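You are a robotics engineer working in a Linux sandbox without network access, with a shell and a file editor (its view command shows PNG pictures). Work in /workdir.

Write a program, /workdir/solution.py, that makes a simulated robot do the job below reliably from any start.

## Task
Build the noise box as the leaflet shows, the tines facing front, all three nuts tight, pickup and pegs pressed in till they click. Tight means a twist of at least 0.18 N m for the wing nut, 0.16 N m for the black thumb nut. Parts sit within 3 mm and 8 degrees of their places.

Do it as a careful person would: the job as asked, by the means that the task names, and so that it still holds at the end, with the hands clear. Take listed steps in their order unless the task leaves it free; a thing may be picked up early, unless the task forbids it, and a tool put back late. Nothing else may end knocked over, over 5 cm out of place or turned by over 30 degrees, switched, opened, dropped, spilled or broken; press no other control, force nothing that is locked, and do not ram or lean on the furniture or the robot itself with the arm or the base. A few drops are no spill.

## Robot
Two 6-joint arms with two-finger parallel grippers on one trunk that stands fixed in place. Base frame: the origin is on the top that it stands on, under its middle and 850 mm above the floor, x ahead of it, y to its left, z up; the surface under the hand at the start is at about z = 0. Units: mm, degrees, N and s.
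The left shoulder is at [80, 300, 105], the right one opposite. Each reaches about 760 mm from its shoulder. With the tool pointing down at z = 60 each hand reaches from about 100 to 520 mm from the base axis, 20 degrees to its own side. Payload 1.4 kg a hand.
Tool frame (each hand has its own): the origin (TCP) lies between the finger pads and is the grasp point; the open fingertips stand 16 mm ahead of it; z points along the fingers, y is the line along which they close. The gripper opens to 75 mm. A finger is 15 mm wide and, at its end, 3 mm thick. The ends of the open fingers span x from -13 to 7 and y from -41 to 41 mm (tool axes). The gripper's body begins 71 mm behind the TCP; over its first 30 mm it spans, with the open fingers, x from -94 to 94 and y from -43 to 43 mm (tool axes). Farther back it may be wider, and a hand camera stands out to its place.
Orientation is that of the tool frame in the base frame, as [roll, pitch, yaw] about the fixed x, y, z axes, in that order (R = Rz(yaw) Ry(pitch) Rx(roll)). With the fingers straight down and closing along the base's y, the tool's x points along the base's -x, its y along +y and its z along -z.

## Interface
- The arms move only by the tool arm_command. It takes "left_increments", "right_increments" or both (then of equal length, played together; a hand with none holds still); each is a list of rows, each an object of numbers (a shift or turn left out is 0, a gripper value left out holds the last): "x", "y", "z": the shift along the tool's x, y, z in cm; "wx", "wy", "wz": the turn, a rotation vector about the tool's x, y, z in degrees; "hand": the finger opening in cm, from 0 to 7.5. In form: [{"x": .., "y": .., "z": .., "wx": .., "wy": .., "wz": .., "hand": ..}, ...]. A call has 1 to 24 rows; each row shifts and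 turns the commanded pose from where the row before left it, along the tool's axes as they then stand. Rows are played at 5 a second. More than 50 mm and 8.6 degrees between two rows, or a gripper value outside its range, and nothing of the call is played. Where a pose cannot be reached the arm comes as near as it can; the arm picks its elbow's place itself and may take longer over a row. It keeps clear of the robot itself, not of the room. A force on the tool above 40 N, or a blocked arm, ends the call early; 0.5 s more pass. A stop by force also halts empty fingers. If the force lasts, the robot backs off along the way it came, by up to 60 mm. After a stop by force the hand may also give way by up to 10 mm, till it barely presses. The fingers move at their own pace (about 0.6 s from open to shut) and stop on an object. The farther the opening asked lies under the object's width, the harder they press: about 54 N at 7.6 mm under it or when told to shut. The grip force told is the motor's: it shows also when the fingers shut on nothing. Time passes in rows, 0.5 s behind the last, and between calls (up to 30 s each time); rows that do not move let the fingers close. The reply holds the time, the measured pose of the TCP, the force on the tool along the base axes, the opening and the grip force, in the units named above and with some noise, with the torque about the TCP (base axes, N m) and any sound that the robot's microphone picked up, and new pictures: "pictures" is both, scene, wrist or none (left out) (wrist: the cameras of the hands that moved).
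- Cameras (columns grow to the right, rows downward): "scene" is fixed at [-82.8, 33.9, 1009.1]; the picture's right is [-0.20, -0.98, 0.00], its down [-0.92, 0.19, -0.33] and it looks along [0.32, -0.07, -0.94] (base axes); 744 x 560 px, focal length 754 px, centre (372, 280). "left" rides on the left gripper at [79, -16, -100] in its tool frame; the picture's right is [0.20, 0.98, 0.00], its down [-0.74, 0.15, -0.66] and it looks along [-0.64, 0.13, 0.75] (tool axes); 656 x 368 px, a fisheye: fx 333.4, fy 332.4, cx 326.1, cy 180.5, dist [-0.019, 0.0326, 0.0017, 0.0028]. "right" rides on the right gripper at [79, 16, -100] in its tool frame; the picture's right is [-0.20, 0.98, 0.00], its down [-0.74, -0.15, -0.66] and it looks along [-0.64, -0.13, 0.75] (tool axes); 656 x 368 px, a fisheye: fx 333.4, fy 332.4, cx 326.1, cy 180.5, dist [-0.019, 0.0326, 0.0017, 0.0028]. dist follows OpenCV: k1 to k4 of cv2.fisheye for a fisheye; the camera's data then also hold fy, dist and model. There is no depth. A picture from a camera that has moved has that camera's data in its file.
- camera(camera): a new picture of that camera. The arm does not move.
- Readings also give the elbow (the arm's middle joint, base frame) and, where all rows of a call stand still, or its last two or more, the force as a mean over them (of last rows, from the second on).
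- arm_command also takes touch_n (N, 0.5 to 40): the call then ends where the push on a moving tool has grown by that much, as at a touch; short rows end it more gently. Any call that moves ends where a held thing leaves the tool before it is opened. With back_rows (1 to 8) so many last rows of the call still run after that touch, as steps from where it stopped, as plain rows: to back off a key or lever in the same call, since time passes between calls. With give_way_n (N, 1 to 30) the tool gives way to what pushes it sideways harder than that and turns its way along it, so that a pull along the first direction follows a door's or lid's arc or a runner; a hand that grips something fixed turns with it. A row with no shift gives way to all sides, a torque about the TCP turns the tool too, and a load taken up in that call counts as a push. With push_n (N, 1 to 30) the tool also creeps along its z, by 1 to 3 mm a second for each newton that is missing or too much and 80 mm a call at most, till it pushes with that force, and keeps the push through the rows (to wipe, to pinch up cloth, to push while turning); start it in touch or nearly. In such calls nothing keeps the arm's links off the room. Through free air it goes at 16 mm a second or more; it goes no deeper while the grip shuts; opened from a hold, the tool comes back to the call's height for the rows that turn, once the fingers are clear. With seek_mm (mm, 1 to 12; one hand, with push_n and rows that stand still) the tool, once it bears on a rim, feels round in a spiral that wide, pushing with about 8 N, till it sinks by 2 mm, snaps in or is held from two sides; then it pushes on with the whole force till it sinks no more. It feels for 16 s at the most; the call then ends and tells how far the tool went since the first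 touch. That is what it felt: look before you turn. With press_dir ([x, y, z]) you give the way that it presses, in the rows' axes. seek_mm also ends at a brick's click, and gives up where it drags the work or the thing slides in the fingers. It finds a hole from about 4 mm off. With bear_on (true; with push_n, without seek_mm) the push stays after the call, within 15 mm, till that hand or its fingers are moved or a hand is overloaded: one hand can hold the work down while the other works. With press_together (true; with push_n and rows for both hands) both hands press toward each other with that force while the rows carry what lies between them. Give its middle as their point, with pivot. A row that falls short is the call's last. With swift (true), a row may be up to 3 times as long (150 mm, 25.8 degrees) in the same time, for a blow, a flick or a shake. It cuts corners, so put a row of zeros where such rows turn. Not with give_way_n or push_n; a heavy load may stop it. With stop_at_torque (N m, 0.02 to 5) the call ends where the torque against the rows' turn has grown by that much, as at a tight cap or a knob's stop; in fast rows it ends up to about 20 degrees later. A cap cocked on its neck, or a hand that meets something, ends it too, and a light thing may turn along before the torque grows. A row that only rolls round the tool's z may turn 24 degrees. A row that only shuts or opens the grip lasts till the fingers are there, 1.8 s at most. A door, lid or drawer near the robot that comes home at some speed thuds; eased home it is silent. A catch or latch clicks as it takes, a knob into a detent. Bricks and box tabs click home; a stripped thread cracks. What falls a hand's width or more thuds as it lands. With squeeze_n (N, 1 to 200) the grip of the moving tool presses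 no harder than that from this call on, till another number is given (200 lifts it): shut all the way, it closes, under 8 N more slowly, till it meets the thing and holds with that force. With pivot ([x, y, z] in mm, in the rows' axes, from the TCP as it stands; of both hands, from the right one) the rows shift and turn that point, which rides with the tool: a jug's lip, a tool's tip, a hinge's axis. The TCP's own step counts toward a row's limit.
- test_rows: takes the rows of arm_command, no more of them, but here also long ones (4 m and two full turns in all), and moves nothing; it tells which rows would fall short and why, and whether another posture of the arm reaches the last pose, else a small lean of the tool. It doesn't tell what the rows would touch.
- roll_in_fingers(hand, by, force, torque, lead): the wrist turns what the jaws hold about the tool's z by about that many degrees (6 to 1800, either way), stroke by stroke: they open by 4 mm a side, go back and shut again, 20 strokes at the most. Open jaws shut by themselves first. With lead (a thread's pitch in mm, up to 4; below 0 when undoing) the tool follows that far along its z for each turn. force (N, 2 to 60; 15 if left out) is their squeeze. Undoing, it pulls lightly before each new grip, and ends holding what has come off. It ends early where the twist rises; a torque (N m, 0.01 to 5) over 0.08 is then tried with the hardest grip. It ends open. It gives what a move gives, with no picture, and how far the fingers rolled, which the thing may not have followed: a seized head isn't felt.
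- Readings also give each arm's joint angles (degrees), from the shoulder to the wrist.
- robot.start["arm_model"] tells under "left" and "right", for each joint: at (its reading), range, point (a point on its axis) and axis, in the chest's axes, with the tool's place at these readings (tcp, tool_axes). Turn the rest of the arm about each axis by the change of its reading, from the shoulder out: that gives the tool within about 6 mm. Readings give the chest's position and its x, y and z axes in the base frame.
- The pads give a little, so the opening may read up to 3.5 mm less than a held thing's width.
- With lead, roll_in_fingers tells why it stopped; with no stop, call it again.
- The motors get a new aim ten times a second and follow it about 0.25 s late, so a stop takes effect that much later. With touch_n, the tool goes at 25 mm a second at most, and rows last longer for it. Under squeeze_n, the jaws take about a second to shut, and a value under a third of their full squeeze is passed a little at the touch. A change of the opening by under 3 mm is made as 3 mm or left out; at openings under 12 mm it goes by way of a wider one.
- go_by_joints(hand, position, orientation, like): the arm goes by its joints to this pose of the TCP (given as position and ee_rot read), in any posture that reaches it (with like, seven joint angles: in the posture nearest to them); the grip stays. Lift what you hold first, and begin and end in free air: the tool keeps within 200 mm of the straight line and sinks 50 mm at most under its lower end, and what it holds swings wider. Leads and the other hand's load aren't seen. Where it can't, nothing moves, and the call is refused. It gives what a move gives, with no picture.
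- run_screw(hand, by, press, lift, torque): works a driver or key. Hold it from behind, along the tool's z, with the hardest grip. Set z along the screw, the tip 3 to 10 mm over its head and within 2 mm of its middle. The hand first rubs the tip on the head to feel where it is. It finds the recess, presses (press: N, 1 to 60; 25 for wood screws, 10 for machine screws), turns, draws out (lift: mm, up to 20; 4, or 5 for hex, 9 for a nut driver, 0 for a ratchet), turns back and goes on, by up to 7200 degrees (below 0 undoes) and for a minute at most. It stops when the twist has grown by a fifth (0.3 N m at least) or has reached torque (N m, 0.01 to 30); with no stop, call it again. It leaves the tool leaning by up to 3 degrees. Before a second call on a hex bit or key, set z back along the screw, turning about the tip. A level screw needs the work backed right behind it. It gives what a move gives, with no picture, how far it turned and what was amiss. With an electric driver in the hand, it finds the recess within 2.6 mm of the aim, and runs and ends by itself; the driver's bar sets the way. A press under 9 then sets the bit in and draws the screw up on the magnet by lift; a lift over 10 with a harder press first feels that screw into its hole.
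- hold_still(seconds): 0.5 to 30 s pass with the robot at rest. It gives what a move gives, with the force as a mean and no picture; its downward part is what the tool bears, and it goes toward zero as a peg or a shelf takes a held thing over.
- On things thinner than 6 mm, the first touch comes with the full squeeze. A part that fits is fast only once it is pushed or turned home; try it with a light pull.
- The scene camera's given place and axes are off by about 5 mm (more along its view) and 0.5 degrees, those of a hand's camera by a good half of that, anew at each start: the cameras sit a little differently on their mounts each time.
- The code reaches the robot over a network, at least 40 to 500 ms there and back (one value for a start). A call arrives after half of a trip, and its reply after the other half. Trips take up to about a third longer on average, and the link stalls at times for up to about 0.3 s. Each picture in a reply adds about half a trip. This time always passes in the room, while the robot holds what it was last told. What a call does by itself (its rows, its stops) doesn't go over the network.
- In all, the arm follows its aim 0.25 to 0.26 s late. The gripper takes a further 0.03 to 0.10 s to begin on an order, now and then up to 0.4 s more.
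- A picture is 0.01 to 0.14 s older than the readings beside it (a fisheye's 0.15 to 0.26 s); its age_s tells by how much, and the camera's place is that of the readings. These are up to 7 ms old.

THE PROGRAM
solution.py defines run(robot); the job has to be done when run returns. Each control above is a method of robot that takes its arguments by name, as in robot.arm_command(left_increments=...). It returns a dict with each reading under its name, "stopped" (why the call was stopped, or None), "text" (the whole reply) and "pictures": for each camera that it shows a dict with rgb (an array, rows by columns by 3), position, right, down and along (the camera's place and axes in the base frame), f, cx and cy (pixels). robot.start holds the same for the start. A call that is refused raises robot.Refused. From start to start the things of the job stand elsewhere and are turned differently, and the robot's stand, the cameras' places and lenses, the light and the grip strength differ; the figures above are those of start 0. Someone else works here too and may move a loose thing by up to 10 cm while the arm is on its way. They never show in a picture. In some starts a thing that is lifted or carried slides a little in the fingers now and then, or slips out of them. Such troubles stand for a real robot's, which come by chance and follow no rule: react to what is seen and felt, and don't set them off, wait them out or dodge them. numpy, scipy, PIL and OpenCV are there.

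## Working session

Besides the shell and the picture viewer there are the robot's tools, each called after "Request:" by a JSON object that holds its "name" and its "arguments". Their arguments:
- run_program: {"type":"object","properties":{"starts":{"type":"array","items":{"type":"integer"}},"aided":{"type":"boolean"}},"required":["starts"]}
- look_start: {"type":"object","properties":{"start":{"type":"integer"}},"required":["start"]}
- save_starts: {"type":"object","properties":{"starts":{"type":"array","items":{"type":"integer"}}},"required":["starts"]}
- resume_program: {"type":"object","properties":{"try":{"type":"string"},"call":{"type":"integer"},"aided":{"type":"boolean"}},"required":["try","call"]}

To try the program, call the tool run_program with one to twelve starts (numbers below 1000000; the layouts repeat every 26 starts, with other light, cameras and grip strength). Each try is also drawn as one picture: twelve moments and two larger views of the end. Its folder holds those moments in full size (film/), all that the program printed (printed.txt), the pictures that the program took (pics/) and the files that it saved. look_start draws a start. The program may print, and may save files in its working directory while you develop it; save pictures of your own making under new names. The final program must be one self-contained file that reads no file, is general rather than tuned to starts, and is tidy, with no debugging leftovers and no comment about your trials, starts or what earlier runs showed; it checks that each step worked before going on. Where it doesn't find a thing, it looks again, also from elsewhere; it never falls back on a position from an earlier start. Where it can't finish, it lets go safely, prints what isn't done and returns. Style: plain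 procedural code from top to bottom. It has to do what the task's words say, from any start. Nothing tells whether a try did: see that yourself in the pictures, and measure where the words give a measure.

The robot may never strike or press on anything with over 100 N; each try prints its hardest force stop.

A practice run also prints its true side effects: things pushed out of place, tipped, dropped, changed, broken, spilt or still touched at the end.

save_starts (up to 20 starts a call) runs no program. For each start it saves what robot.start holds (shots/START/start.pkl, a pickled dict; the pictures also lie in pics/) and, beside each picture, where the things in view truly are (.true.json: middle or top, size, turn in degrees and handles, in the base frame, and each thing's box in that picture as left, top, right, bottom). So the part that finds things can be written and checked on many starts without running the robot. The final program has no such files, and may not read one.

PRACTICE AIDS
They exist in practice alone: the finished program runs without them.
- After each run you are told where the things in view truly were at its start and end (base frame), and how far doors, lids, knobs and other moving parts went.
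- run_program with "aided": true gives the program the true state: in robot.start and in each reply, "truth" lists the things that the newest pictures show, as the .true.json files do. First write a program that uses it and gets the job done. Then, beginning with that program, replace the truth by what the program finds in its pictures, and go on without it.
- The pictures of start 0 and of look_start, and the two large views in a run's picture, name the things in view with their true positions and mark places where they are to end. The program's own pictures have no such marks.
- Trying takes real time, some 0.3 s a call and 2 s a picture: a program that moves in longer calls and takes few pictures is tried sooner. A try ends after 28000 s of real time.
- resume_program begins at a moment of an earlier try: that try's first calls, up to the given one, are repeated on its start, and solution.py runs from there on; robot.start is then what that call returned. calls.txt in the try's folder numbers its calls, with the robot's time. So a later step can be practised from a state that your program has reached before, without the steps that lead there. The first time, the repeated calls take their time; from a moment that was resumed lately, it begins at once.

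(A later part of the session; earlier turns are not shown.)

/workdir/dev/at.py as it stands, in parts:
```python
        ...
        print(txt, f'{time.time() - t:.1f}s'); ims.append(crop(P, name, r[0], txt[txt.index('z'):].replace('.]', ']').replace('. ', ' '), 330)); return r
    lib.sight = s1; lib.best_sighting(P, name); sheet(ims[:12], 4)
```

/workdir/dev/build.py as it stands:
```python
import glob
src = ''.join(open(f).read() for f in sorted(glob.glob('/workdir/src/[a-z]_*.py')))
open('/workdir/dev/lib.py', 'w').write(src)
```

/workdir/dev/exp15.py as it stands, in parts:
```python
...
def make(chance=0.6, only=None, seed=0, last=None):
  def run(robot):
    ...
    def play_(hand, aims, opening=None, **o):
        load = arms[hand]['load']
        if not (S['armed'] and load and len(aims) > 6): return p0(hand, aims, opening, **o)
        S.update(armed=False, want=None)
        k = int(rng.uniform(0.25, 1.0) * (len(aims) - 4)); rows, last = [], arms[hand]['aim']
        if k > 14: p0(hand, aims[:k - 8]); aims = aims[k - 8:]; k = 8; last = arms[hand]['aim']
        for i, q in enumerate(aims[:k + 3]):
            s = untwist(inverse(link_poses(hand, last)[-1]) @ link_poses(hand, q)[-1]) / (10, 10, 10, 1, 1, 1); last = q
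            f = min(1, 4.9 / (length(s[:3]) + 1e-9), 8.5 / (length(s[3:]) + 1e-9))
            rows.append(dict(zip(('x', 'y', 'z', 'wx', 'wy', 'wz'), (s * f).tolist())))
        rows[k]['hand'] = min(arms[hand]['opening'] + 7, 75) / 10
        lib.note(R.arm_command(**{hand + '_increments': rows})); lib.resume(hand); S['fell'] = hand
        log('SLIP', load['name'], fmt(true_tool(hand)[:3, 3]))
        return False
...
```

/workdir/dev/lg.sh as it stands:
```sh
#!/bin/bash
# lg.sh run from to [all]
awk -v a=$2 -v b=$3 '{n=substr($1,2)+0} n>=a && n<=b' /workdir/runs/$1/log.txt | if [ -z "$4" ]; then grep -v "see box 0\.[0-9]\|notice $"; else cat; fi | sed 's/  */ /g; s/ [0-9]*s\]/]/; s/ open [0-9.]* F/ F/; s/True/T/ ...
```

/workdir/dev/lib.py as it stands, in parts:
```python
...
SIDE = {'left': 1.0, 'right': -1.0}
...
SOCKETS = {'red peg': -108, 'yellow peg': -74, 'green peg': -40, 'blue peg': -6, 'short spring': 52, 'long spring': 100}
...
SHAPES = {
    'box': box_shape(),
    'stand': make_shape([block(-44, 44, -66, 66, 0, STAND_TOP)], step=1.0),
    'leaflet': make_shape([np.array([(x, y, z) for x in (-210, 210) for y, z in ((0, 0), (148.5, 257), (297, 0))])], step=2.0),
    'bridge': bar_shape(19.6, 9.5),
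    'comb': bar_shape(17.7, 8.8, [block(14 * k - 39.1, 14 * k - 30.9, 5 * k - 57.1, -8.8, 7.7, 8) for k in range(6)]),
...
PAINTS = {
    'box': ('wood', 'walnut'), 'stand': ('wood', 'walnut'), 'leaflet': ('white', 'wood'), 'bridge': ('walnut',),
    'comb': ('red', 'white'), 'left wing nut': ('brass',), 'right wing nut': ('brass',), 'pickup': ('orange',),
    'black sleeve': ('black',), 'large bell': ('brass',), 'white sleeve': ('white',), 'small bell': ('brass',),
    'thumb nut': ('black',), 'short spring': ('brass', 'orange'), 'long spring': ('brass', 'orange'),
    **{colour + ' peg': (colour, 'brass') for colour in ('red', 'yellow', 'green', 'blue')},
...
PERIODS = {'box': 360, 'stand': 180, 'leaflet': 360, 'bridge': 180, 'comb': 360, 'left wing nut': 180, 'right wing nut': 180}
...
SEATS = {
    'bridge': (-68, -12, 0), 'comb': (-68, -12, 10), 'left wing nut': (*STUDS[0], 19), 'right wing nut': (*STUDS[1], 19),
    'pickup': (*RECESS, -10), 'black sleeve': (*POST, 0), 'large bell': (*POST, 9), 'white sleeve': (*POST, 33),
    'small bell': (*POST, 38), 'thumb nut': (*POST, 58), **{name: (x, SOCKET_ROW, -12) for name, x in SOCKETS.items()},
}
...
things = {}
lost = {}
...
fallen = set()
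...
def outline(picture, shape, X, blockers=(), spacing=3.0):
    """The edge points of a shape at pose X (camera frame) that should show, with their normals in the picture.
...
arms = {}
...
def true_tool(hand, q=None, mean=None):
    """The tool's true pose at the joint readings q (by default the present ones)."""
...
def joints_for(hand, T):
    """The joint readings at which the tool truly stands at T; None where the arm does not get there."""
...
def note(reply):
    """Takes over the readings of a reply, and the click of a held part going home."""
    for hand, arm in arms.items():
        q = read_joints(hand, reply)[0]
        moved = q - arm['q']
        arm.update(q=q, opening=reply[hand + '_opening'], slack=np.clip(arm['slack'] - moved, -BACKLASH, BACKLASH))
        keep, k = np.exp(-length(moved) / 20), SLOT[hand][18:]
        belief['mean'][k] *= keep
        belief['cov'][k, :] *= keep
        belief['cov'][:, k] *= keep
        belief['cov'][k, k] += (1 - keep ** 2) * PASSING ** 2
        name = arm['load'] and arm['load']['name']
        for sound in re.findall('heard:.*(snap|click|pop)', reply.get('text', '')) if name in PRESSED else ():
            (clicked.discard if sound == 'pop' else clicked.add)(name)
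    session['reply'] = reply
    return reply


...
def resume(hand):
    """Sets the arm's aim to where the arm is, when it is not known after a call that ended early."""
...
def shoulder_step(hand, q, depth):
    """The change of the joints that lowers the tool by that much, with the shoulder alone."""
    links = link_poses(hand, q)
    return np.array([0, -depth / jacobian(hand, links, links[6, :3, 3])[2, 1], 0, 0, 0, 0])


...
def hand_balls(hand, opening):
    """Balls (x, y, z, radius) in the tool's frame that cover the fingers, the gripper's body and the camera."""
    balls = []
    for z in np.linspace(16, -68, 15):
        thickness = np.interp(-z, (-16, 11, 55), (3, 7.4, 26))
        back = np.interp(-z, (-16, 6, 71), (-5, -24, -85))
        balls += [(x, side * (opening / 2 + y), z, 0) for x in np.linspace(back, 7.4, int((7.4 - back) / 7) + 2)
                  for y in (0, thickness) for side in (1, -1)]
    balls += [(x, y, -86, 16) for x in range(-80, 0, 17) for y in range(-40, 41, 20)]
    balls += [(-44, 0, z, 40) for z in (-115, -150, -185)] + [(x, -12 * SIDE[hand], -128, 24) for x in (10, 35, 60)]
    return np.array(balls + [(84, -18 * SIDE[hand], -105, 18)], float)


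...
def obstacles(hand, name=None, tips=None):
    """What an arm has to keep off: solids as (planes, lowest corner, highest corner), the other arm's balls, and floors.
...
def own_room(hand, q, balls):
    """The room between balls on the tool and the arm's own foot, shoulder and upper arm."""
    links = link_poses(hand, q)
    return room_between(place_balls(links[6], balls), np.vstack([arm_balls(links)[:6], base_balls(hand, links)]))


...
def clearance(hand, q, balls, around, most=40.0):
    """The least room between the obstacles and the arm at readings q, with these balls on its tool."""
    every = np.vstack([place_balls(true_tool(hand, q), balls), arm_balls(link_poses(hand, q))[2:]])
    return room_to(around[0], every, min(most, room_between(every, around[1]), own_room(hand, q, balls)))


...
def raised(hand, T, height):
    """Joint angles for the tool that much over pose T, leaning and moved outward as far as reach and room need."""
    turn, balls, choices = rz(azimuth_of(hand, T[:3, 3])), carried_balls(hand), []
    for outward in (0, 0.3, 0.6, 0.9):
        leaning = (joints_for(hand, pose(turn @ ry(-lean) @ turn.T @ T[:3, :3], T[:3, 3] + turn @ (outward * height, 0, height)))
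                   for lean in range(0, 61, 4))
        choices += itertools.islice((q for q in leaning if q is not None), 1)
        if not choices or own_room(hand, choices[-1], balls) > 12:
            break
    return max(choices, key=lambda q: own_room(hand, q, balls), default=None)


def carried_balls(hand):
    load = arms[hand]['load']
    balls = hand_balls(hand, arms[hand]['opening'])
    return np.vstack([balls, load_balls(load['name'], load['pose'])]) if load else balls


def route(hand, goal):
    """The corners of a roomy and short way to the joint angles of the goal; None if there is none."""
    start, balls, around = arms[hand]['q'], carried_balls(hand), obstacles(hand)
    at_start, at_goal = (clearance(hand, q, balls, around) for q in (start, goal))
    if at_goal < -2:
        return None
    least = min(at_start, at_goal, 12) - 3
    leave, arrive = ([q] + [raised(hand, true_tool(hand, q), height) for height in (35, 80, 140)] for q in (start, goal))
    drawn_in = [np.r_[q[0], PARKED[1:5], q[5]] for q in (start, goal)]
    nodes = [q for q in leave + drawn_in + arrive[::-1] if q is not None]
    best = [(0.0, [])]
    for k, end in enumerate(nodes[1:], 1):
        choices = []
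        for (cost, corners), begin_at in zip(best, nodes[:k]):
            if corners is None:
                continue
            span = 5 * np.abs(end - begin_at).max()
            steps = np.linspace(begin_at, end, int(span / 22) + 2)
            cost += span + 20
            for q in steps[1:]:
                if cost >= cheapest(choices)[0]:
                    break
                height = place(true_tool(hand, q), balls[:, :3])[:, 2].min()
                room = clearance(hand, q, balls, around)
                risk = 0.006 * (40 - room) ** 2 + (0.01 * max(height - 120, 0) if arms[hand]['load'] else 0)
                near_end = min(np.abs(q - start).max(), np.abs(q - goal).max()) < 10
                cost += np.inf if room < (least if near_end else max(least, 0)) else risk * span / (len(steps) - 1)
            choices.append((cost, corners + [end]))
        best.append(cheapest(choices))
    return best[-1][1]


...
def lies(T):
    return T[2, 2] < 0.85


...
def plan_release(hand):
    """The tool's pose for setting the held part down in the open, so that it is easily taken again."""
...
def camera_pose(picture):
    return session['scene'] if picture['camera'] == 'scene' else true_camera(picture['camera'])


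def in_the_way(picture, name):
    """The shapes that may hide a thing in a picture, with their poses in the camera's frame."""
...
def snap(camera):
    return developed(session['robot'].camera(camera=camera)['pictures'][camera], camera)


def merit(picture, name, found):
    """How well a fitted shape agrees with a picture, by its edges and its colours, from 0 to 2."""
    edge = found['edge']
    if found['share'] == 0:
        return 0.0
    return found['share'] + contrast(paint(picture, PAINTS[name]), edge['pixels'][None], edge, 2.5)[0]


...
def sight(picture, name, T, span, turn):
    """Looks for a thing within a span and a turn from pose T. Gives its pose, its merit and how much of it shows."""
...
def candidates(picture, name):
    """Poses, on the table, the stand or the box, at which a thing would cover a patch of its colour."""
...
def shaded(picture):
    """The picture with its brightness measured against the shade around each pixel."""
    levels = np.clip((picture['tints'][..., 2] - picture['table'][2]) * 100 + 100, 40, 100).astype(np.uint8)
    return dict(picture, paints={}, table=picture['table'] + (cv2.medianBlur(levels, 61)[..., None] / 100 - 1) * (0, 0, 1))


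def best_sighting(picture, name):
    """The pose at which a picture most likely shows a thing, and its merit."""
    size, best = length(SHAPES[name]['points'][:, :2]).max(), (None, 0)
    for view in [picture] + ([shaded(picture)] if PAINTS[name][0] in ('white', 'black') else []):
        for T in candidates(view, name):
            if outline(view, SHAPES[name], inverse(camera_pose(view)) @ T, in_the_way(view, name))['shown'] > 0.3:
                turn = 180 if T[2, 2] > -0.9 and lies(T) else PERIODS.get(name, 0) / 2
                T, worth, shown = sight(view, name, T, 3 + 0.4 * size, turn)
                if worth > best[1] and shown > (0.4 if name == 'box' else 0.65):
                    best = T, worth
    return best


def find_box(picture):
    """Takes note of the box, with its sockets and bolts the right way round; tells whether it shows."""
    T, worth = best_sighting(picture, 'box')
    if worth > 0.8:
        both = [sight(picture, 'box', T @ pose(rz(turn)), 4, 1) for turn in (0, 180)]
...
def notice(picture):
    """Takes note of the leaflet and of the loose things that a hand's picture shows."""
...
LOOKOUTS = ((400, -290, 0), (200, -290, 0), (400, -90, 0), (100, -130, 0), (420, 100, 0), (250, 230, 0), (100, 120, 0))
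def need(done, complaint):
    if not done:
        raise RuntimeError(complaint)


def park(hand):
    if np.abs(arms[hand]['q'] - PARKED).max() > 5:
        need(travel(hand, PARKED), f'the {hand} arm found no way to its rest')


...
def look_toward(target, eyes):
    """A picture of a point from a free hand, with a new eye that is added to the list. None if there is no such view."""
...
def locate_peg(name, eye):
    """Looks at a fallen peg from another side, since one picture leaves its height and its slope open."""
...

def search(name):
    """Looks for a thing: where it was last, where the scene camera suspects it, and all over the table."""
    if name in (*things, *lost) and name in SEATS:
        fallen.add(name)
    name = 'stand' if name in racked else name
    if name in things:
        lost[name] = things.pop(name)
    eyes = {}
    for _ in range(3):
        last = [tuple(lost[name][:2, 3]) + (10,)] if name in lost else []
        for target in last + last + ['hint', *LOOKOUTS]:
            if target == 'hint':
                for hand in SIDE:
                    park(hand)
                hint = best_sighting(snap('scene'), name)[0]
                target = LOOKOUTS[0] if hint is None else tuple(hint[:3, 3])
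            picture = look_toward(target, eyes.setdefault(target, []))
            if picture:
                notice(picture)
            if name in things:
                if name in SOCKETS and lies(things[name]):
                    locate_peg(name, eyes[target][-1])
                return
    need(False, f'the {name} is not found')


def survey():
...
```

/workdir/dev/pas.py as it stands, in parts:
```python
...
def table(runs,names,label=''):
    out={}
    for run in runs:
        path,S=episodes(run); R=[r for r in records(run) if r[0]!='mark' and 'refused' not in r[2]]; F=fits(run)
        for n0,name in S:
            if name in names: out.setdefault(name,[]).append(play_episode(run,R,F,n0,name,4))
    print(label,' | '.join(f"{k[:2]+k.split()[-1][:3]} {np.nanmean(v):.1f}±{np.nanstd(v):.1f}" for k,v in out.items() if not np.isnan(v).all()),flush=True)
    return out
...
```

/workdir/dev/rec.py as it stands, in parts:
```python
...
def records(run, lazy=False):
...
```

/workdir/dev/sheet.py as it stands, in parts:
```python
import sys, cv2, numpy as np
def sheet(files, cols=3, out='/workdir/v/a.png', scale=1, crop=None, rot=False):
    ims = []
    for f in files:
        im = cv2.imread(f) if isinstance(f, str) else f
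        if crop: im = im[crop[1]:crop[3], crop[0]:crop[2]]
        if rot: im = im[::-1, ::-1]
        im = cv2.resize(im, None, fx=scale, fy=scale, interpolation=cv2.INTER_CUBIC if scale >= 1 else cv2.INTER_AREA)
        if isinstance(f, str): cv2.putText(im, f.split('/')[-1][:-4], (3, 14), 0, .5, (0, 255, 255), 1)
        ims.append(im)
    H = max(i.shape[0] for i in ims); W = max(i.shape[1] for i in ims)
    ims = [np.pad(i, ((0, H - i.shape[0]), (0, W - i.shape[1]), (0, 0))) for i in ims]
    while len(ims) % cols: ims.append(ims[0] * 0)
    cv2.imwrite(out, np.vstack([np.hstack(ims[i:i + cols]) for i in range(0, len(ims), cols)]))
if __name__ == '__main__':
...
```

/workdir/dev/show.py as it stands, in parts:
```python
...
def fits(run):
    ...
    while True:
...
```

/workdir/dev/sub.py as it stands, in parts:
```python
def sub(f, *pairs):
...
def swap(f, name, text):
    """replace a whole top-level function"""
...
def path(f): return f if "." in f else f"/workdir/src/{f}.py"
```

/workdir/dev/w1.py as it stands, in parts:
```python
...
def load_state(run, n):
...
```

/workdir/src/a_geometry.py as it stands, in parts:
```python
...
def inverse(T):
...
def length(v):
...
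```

```bash
cd /workdir/dev; cat > w11.py <<'EOF'
from w1 import *
from rec import records
from show import fits
run = '037_start166'; load_state(run, 118)
R = [r for r in records(run) if r[0] != 'mark' and 'refused' not in r[2]]; lib.note(R[143][2])
d = [d for d in fits(run) if d['n'] == 143 and d['name'] == 'comb'][0]
arms['left']['load'] = dict(name='comb', pose=d['seat'] @ d['pose'], fits=False)
hand = 'left'; T = lib.plan_release(hand); goal = lib.raised(hand, T, 35); start = arms[hand]['q']
print(start.round(), goal.round(), T.round(2)); balls, around = lib.carried_balls(hand), obstacles(hand)
leave, arrive = ([q] + [lib.raised(hand, true_tool(hand, q), h) for h in (35, 80, 140)] for q in (start, goal))
nodes = leave + [np.r_[q[0], PARKED[1:5], q[5]] for q in (start, goal)] + arrive[::-1]
for q in nodes: print(None if q is None else (q.round(), true_tool(hand, q)[:3, 3].round(), round(clearance(hand, q, balls, around), 1), round(lib.own_room(hand, q, balls), 1)))
for a in nodes:
    print(' '.join('%4.0f' % min(clearance(hand, q, balls, around) for q in np.linspace(a, b, 15)) if a is not None and b is not None else '   -' for b in nodes))
print(lib.route(hand, goal))
EOF
python3 w11.py
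```

```text
Traceback (most recent call last):
  File "/workdir/dev/w11.py", line 5, in <module>
    R = [r for r in records(run) if r[0] != 'mark' and 'refused' not in r[2]]; lib.note(R[143][2])
                                                                               ~~~~~~~~^^^^^^^^^^^
  File "/workdir/dev/lib.py", line 636, in note
    q = read_joints(hand, reply)[0]
        ~~~~~~~~~~~^^^^^^^^^^^^^
  File "/workdir/dev/lib.py", line 625, in read_joints
    T = pose(Rotation.from_euler('xyz', reply[hand + '_ee_rot'], degrees=True).as_matrix(), reply[hand + '_position'])
                                        ~~~~~^^^^^^^^^^^^^^^^^^
KeyError: 'left_ee_rot'
```

```bash
cd /workdir/dev; sed -i 's/lib.note(R\[143\]\[2\])/lib.note(R[142][2])/' w11.py; python3 w11.py
```

```text
[ 45. -33. 149.  18.  64. -18.] [-28.  12. 145.  76.  32.  34.] [[ -0.    -1.    -0.   208.31]
 [ -0.34   0.    -0.94 209.68]
 [  0.94   0.    -0.34  68.01]
 [  0.     0.     0.     1.  ]]
(array([ 45., -33., 149.,  18.,  64., -18.]), array([207.,  80.,  79.]), np.float64(13.5), np.float64(42.9))
(array([ 45., -34., 141.,  27.,  64., -18.]), array([207.,  80., 114.]), np.float64(34.8), np.float64(53.0))
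(array([ 45., -34., 131.,  37.,  64., -18.]), array([207.,  80., 159.]), 40.0, np.float64(67.9))
(array([ 45., -31., 116.,  49.,  64., -18.]), array([207.,  80., 219.]), 40.0, np.float64(99.4))
(array([ 45., -25.,  80.,  75.,  90., -18.]), array([234., 151., 346.]), 40.0, np.float64(119.4))
(array([-28., -25.,  80.,  75.,  90.,  34.]), array([271., 396., 350.]), 40.0, np.float64(155.9))
None
None
None
(array([-28.,  12., 145.,  76.,  32.,  34.]), array([208., 210., 103.]), np.float64(32.3), np.float64(32.3))
  13   13   13   13   13   13    -    -    -  -25
  13   35   35   35   35   35    -    -    -  -25
  13   35   40   40   40   40    -    -    -  -15
  13   35   40   40   40   40    -    -    -   -5
  13   35   40   40   40   40    -    -    -   -1
  13   35   40   40   40   40    -    -    -    8
   -    -    -    -    -    -    -    -    -    -
   -    -    -    -    -    -    -    -    -    -
   -    -    -    -    -    -    -    -    -    -
 -25  -25  -15   -5   -1    8    -    -    -   32
None
```

```bash
cd /workdir/dev; ./lg.sh 037_start159 158 235 | grep -v "travel\|mounted" | head -60
```

```text
[160] see box 1.0 0.97/1.80 292 [-0.4 0.8 -0.4 0.2 0.2 0]
[160] notice stand [272.4 268.0 0] t0 h101 moved 35; comb [360.7 59.9 8.8] t180 h-76 new
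[160] PLAN comb ('left', 'tilt 45') fallen [360.7 59.9 8.8] t180 h-76 fits False world -45 17.7
[164] see comb 0.9 0.94/1.51 478 [0 -1.0 -0.5 -0.3 -1.1 0.4]
[166] see comb 0.9 0.92/1.53 573 [0.4 0.1 0.2 -0.3 -0.8 0]
[166] settle T 0 [-0.2 -0.5 0.4 0.4 0.3 0.1]
[167] glide T [-2.5 -0.2 -8.7 0.3 0 -0.5]
[168] see comb 0.9 0.93/1.53 619 [0.2 0.1 0.6 0.4 -0.4 0]
[174] settle False 6 [-3.6 0.9 -11.9 0.8 0.1 -0.8]
[175] see comb 0.9 0.92/1.51 612 [-0.3 0.3 -0.6 0.3 0 -0.2]
[181] settle False 6 [-1.5 1.0 -10.7 0.2 -0.3 0.8]
[182] see comb 0.9 0.93/1.52 620 [-0.1 0.1 0.5 -0.1 -0.1 -0.1]
[188] settle False 6 [-3.0 1.0 -13.3 1.5 0 -0.1]
[188] TROUBLE the fingers do not get round the comb
[194] PLAN comb ('left', 'tilt -46') fallen [360.1 59.3 9.1] t179 h64 fits False world 45 17.7
[199] see comb 0.9 0.86/1.26 432 [-1.2 0.4 -0.7 0 0.7 -0.3]
[201] see comb 0.8 0.82/1.04 411 [-0.4 0.1 -0.1 0.1 0.7 0.6]
[201] settle T 0 [-0.8 1.2 -0.4 0.3 0.1 -0.5]
[202] glide T [-0.5 0.6 1.2 0.2 0 0.1]
[203] see comb 0.8 0.79/0.92 321 [0.3 0.4 -0.2 -0.1 0.3 0.5]
[205] settle T 2 [-0.4 -0.5 0 -0.2 0.9 1.0]
[206] see comb 0.8 0.80/0.91 312 [0.2 0.4 -0.2 -0.3 0.2 0.4]
[208] load T 0.78/0.96 278 [-0.1 -0.1 -0.1 -0.9 0.2 -0.1] rel [-15.0 121.8 -43.2 -179.3 14.3 -0.2] F [-0.4 -0.1 0.7]
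[209] glide T [1.9 -0.9 4.4 -0.4 -1.1 0]
[210] load T 0.72/0.95 255 [-0.1 0.1 0.2 0.4 0.3 0.1] rel [-15.7 119.6 -23.9 178.7 -14.4 0.5] F [0 -0.2 -1.5]
[210] RELEASE ('[413.3 293.2 40.1] t63 h-60', 'world -72', 'low 1')
[216] glide T [1.8 0.9 6.7 -0.8 -1.2 0.3]
[220] settle T 4 [0.7 0.4 1.6 -0.2 0 0.2]
[221] dip 10.0 T
[223] glide T [0.2 -0.4 0.2 0 0.1 -0.2]
[229] notice comb [403.9 304.1 0] t0 h32 new
[229] PLAN comb ('left', 'tilt -8')
[233] see comb 0.9 0.93/1.83 588 [-0.4 -0.2 1.1 0.2 -0.1 0]
[235] see comb 0.9 0.94/1.79 696 [-0.3 0.1 0.9 0.2 -0.1 0]
[235] settle T 0 [-1.1 0.8 0.4 -0.3 0.4 0.4]
```

```bash
cd /workdir/dev; python3 - <<'EOF'
from tru import *
from rec import records
R = [r for r in records('037_start159') if r[0] != 'mark' and 'refused' not in r[2]]
for n in (165, 167, 170, 174, 181, 188):
    d = R[n][2]; print(n, R[n][0], d.get('left_position'), d.get('left_ee_rot'), d.get('left_wrist_force'), d.get('left_wrist_torque'), d.get('left_joint angles'), d.get('time_s'))
EOF
python3 show.py 037_start159 2 650 168w 182w; ls ../runs/037_start159/film | head -20
```

```text
165 arm_command [366.1, 111.0, 40.7] [176.6, -46.2, -104.8] [0.7, 0.2, 0.0] [0.0, 0.02, -0.01] [7.4, 31.7, 0.0, 104.0, 56.7, 45.0, 76.0] 366.4
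167 arm_command [368.1, 110.5, 29.8] [176.2, -46.1, -104.0] [-0.9, 1.0, 5.1] [0.58, -0.04, 0.05] [7.5, 33.1, 0.0, 104.5, 54.5, 45.0, 76.8] 369.7
170 arm_command [366.5, 110.3, 29.2] [176.2, -45.6, -105.0] [-1.4, 0.4, 6.0] [0.69, -0.06, 0.06] [7.8, 33.3, 0.0, 104.1, 55.2, 45.6, 76.0] 374.5
174 arm_command [369.4, 109.6, 30.6] [176.7, -46.5, -104.1] [0.3, 1.2, 5.9] [0.74, -0.05, -0.01] [7.4, 33.0, 0.0, 104.7, 53.8, 44.6, 77.1] 383.4
181 arm_command [367.0, 109.2, 29.5] [176.1, -45.9, -105.5] [-2.9, 0.6, 6.7] [0.66, -0.29, 0.26] [7.9, 33.9, 0.0, 103.1, 56.0, 45.5, 75.4] 397.8
188 arm_command [369.0, 109.6, 31.9] [177.1, -47.1, -105.1] [-0.6, -0.9, 7.0] [0.7, -0.01, -0.02] [7.4, 33.4, 0.0, 104.1, 54.7, 44.1, 75.9] 412.4
00_0s.png
01_30s.png
02_62s.png
03_88s.png
04_113s.png
05_137s.png
06_192s.png
07_246s.png
08_309s.png
09_372s.png
10_491s.png
11_588s.png
```

View /workdir/v/a.png

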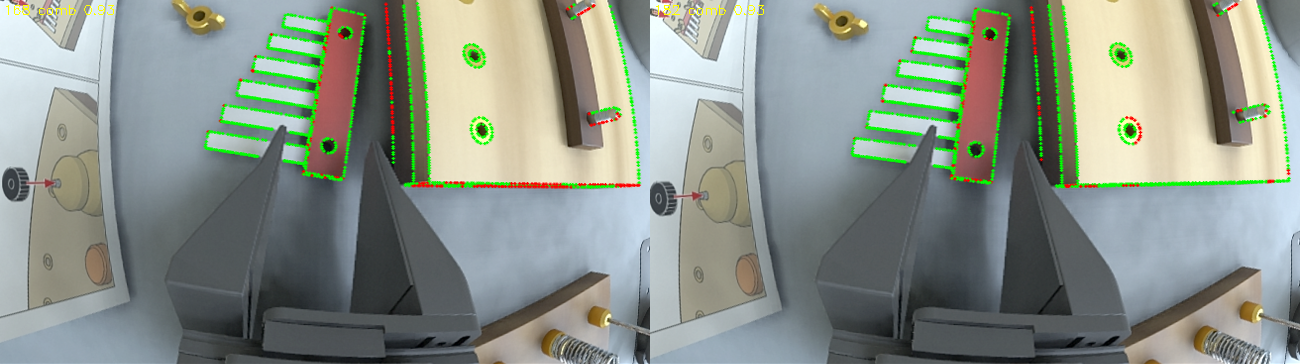

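View /workdir/runs/037_start159/film/09_372s.png

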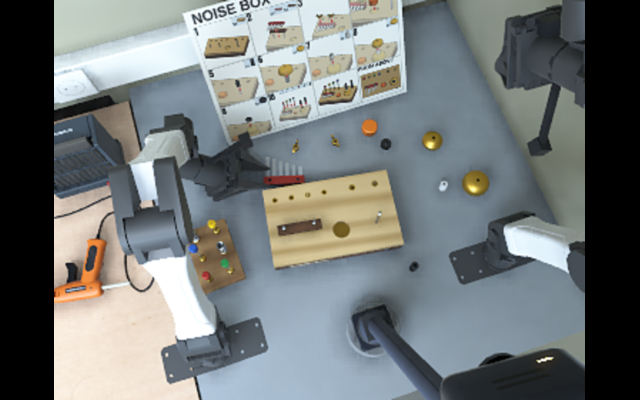

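```bash
cd /workdir/runs; for f in 03[2-7]*/log.txt; do awk -v f=$(dirname $f) '/PLAN/ {w=""; if (match($0, /world -(39|4[0-9]|5[0-9])/)) {w=substr($0, RSTART, 9); p=$4" "$5" "$6; c=0}} /glide/ && w!="" && c==0 {print f, $1, p, w, $0; c=1}' $f; done | sed 's/  */ /g' | cut -c1-150
```

```text
037_start159 [167 comb ('left', 'tilt world -45 [167 370s] glide True [-2.5 -0.2 -8.7 0.3 0.0 -0.5]
```

```bash
cd /workdir/runs; grep -h -o "world -\?[0-9]* [0-9.]*$" 03[2-7]*/log.txt | cut -d' ' -f2 | sort -n | uniq -c | tr '\n' ';'; echo; grep -h "RELEASE" 03[2-7]*/log.txt | grep -o "'world -\?[0-9]*', 'low [0-9]*'" | tr -d "'" | sort | uniq -c | tr '\n' ';'; for f in 03[2-7]*/log.txt; do awk -v f=$(dirname $f) '/PLAN/ {w=""; if (match($0, /world -(3[0-9]|4[0-9]|5[0-9])/)) {w=substr($0, RSTART, 9); p=$4" "$5" "$6; c=0}} /glide/ && w!="" && c==0 {print f, $1, p, w, $0; c=1}' $f; done | sed 's/  */ /g' | cut -c1-150
```

```text
      1 -45;      1 -24;      1 -3;      5 3;      3 9;      3 15;      5 27;      1 30;      1 33;      2 42;      7 45;      1 48;      3 51;
      1 world -36, low 0;      1 world -44, low 2;      3 world -46, low 1;      1 world -48, low 0;      1 world -58, low 0;      1 world -64, low 33;      2 world -70, low 0;      2 world -70, low 1;      1 world -72, low 1;      1 world -72, low 51;     12 world -76, low 57;      3 world -76, low 58;      1 world -76, low 59;      1 world 0, low 0;      1 world 0, low 4;      2 world 10, low 0;      1 world 10, low 1;      1 world 12, low 0;      1 world 14, low 1;      2 world 16, low 0;      1 world 18, low 0;      1 world 2, low 0;      1 world 2, low 1;      1 world 20, low 0;      1 world 24, low 1;      1 world 26, low 0;      1 world 30, low 1;      3 world 34, low 0;      1 world 8, low 0;037_start159 [167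 comb ('left', 'tilt world -45 [167 370s] glide True [-2.5 -0.2 -8.7 0.3 0.0 -0.5]
```

```bash
cd /workdir; cat > /tmp/e.py <<'EOF'
from sub import *
swap('h_finding', 'best_sighting', '''
def best_sighting(picture, name):
    """The pose at which a picture most likely shows a thing, and its merit. One that is cut off is no more than a hint."""
    size, sightings, best = length(SHAPES[name]['points'][:, :2]).max(), [], (None, 0)
    for view in [picture] + ([shaded(picture)] if PAINTS[name][0] in ('white', 'black') else []):
        for T in candidates(view, name):
            if outline(view, SHAPES[name], inverse(camera_pose(view)) @ T, in_the_way(view, name))['shown'] > 0.3:
                turn = 180 if T[2, 2] > -0.9 and lies(T) else PERIODS.get(name, 0) / 2
                sightings.append(sight(view, name, T, 3 + 0.4 * size, turn))
    for T, worth, shown in sightings:
        outdone = any(other > worth + 0.3 and length(X[:3, 3] - T[:3, 3]) < size for X, other, _ in sightings)
        if outdone or shown < (0.4 if name == 'box' else 0.65):
            worth = min(worth / 2, 0.75)
        if worth > best[1]:
            best = T, worth
    return best
''')
swap('j_steps', 'search', '''
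def search(name):
    """Looks for a thing: where it was last, where a picture hints at it, and all over the table."""
    if name in (*things, *lost) and name in SEATS:
        fallen.add(name)
    name = 'stand' if name in racked else name
    if name in things:
        lost[name] = things.pop(name)
    last = [tuple(lost[name][:2, 3]) + (10,)] if name in lost else []
    targets, eyes = [*last, *last, 'scene', *LOOKOUTS] * 3, {}
    while targets:
        target = targets.pop(0)
        for hand in SIDE if target == 'scene' else ():
            park(hand)
        picture = snap('scene') if target == 'scene' else look_toward(target, eyes.setdefault(target, []))
        if picture and target != 'scene':
            notice(picture)
        if name in things:
            if name in SOCKETS and lies(things[name]):
                locate_peg(name, eyes[target][-1])
            return
        hint, worth = best_sighting(picture, name) if picture else (None, 0)
        if worth > (0 if target == 'scene' else 0.6) and all(length(hint[:2, 3] - spot[:2]) > 40 for spot in eyes):
            targets.insert(0, tuple(hint[:3, 3]))
    need(False, f'the {name} is not found')
''')
sub('k_run', """    for hand, arm in arms.items():
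        resume(hand)
""", """    if name in fallen and name in things:
        lost[name] = things.pop(name)
    for hand, arm in arms.items():
        resume(hand)
""")
sub('g_planning', """    return max(choices, key=lambda q: own_room(hand, q, balls), default=None)
""", """    if not choices:
        q = joints_for(hand, T)
        return None if q is None else q - shoulder_step(hand, q, height)
    return max(choices, key=lambda q: own_room(hand, q, balls))
""",
"""                risk = 0.006 * (40 - room) ** 2 + (0.01 * max(height - 120, 0) if arms[hand]['load'] else 0)
""", """                risk = 0.006 * (40 - room) ** 2 + 50 * max(least - room, 0) + 0.01 * max(height - 120, 0) * loaded
""",
"""                cost += np.inf if room < (least if near_end else max(least, 0)) else risk * span / (len(steps) - 1)
""", """                cost += np.inf if room < np.clip(least, -5 * near_end, 5) else risk * span / (len(steps) - 1)
""",
"""    least = min(at_start, at_goal, 12) - 3
""", """    least, loaded = min(at_start, at_goal, 12) - 3, bool(arms[hand]['load'])
""",
"""    balls += [(x, y, -86, 16) for x in range(-80, 0, 17) for y in range(-40, 41, 20)]
""", """    balls += [(x, y, -86, 16) for x in range(-80, 0, 17) for y in range(-40, 41, 20)]
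    balls += [(-99, y, -67, 3) for y in range(-40, 41, 10)]
""")
sub('g_planning', "np.clip(least, -5 * near_end, 5)", "min(least if near_end else max(least, 0), 5)")
EOF
cd /workdir/dev && PYTHONPATH=.:$PYTHONPATH python3 /tmp/e.py && python3 build.py; python3 w11.py | tail -12; sed -i 's/k = int(rng.uniform(0.25, 1.0)/k = int(rng.uniform(0.15, 0.75)/' exp15.py; export OMP_NUM_THREADS=1; (python3 p1.py 0 4 9 10 12 16 > p1a.txt 2>&1 &); python3 p1.py 0 23 24 25 11 17 > p1b.txt 2>&1; sleep 15; cat p1a.txt p1b.txt
```

```text
(array([-27.,   6., 145.,  76.,  33.,  40.]), array([208., 208., 107.]), np.float64(31.7), np.float64(31.7))
  13   13   13   13   13   13    5    7   -7  -25
  13   35   35   35   35   35    5   17   -7  -24
  13   35   40   40   40   40    5   30    6   -8
  13   35   40   40   40   40    5   34   30   -3
  13   35   40   40   40   40    5   34    9   -5
  13   35   40   40   40   40    5   34   14    9
   5    5    5    5    5    5    5    5    5    5
   7   17   30   34   34   34    5   34   24   24
  -7   -7    6   30    9   14    5   24   32   32
 -25  -24   -8   -3   -5    9    5   24   32   32
[array([ 44.58, -30.71, 115.7 ,  49.23,  64.02, -18.35]), array([-26.87, -21.22, 144.69,  75.6 ,  33.02,  39.61]), array([-26.87,   5.71, 144.69,  75.59,  33.02,  39.63])]
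4 red peg:l t-16 14/23 e108 o15; 37
9 comb:l t8 2/17 e100 o19; right wing nut:r t8 4/25 e92 o22; 45
10 red peg:l t-16 14/22 e105 o15; 41
12 red peg:l t-8 5/30 e96 o15; 38
16 comb:l t-8 4/15 e88 o19; 40
23 red peg:l t-16 14/22 e104 o15; 40
24 right wing nut:r t8 3/24 e80 o22; 44
25 large bell:r t-24 15/40 e122 o19; red peg:l t-16 15/23 e101 o15; 44
11  40
17  41
```

```bash
cd /workdir; cat > solution.py <<'EOF'
import sys; sys.path.insert(0, '/workdir/dev')
from exp15 import make, SEATS
run = make(0.75, list(SEATS)[2:])
EOF
```

```text
(no output)
```

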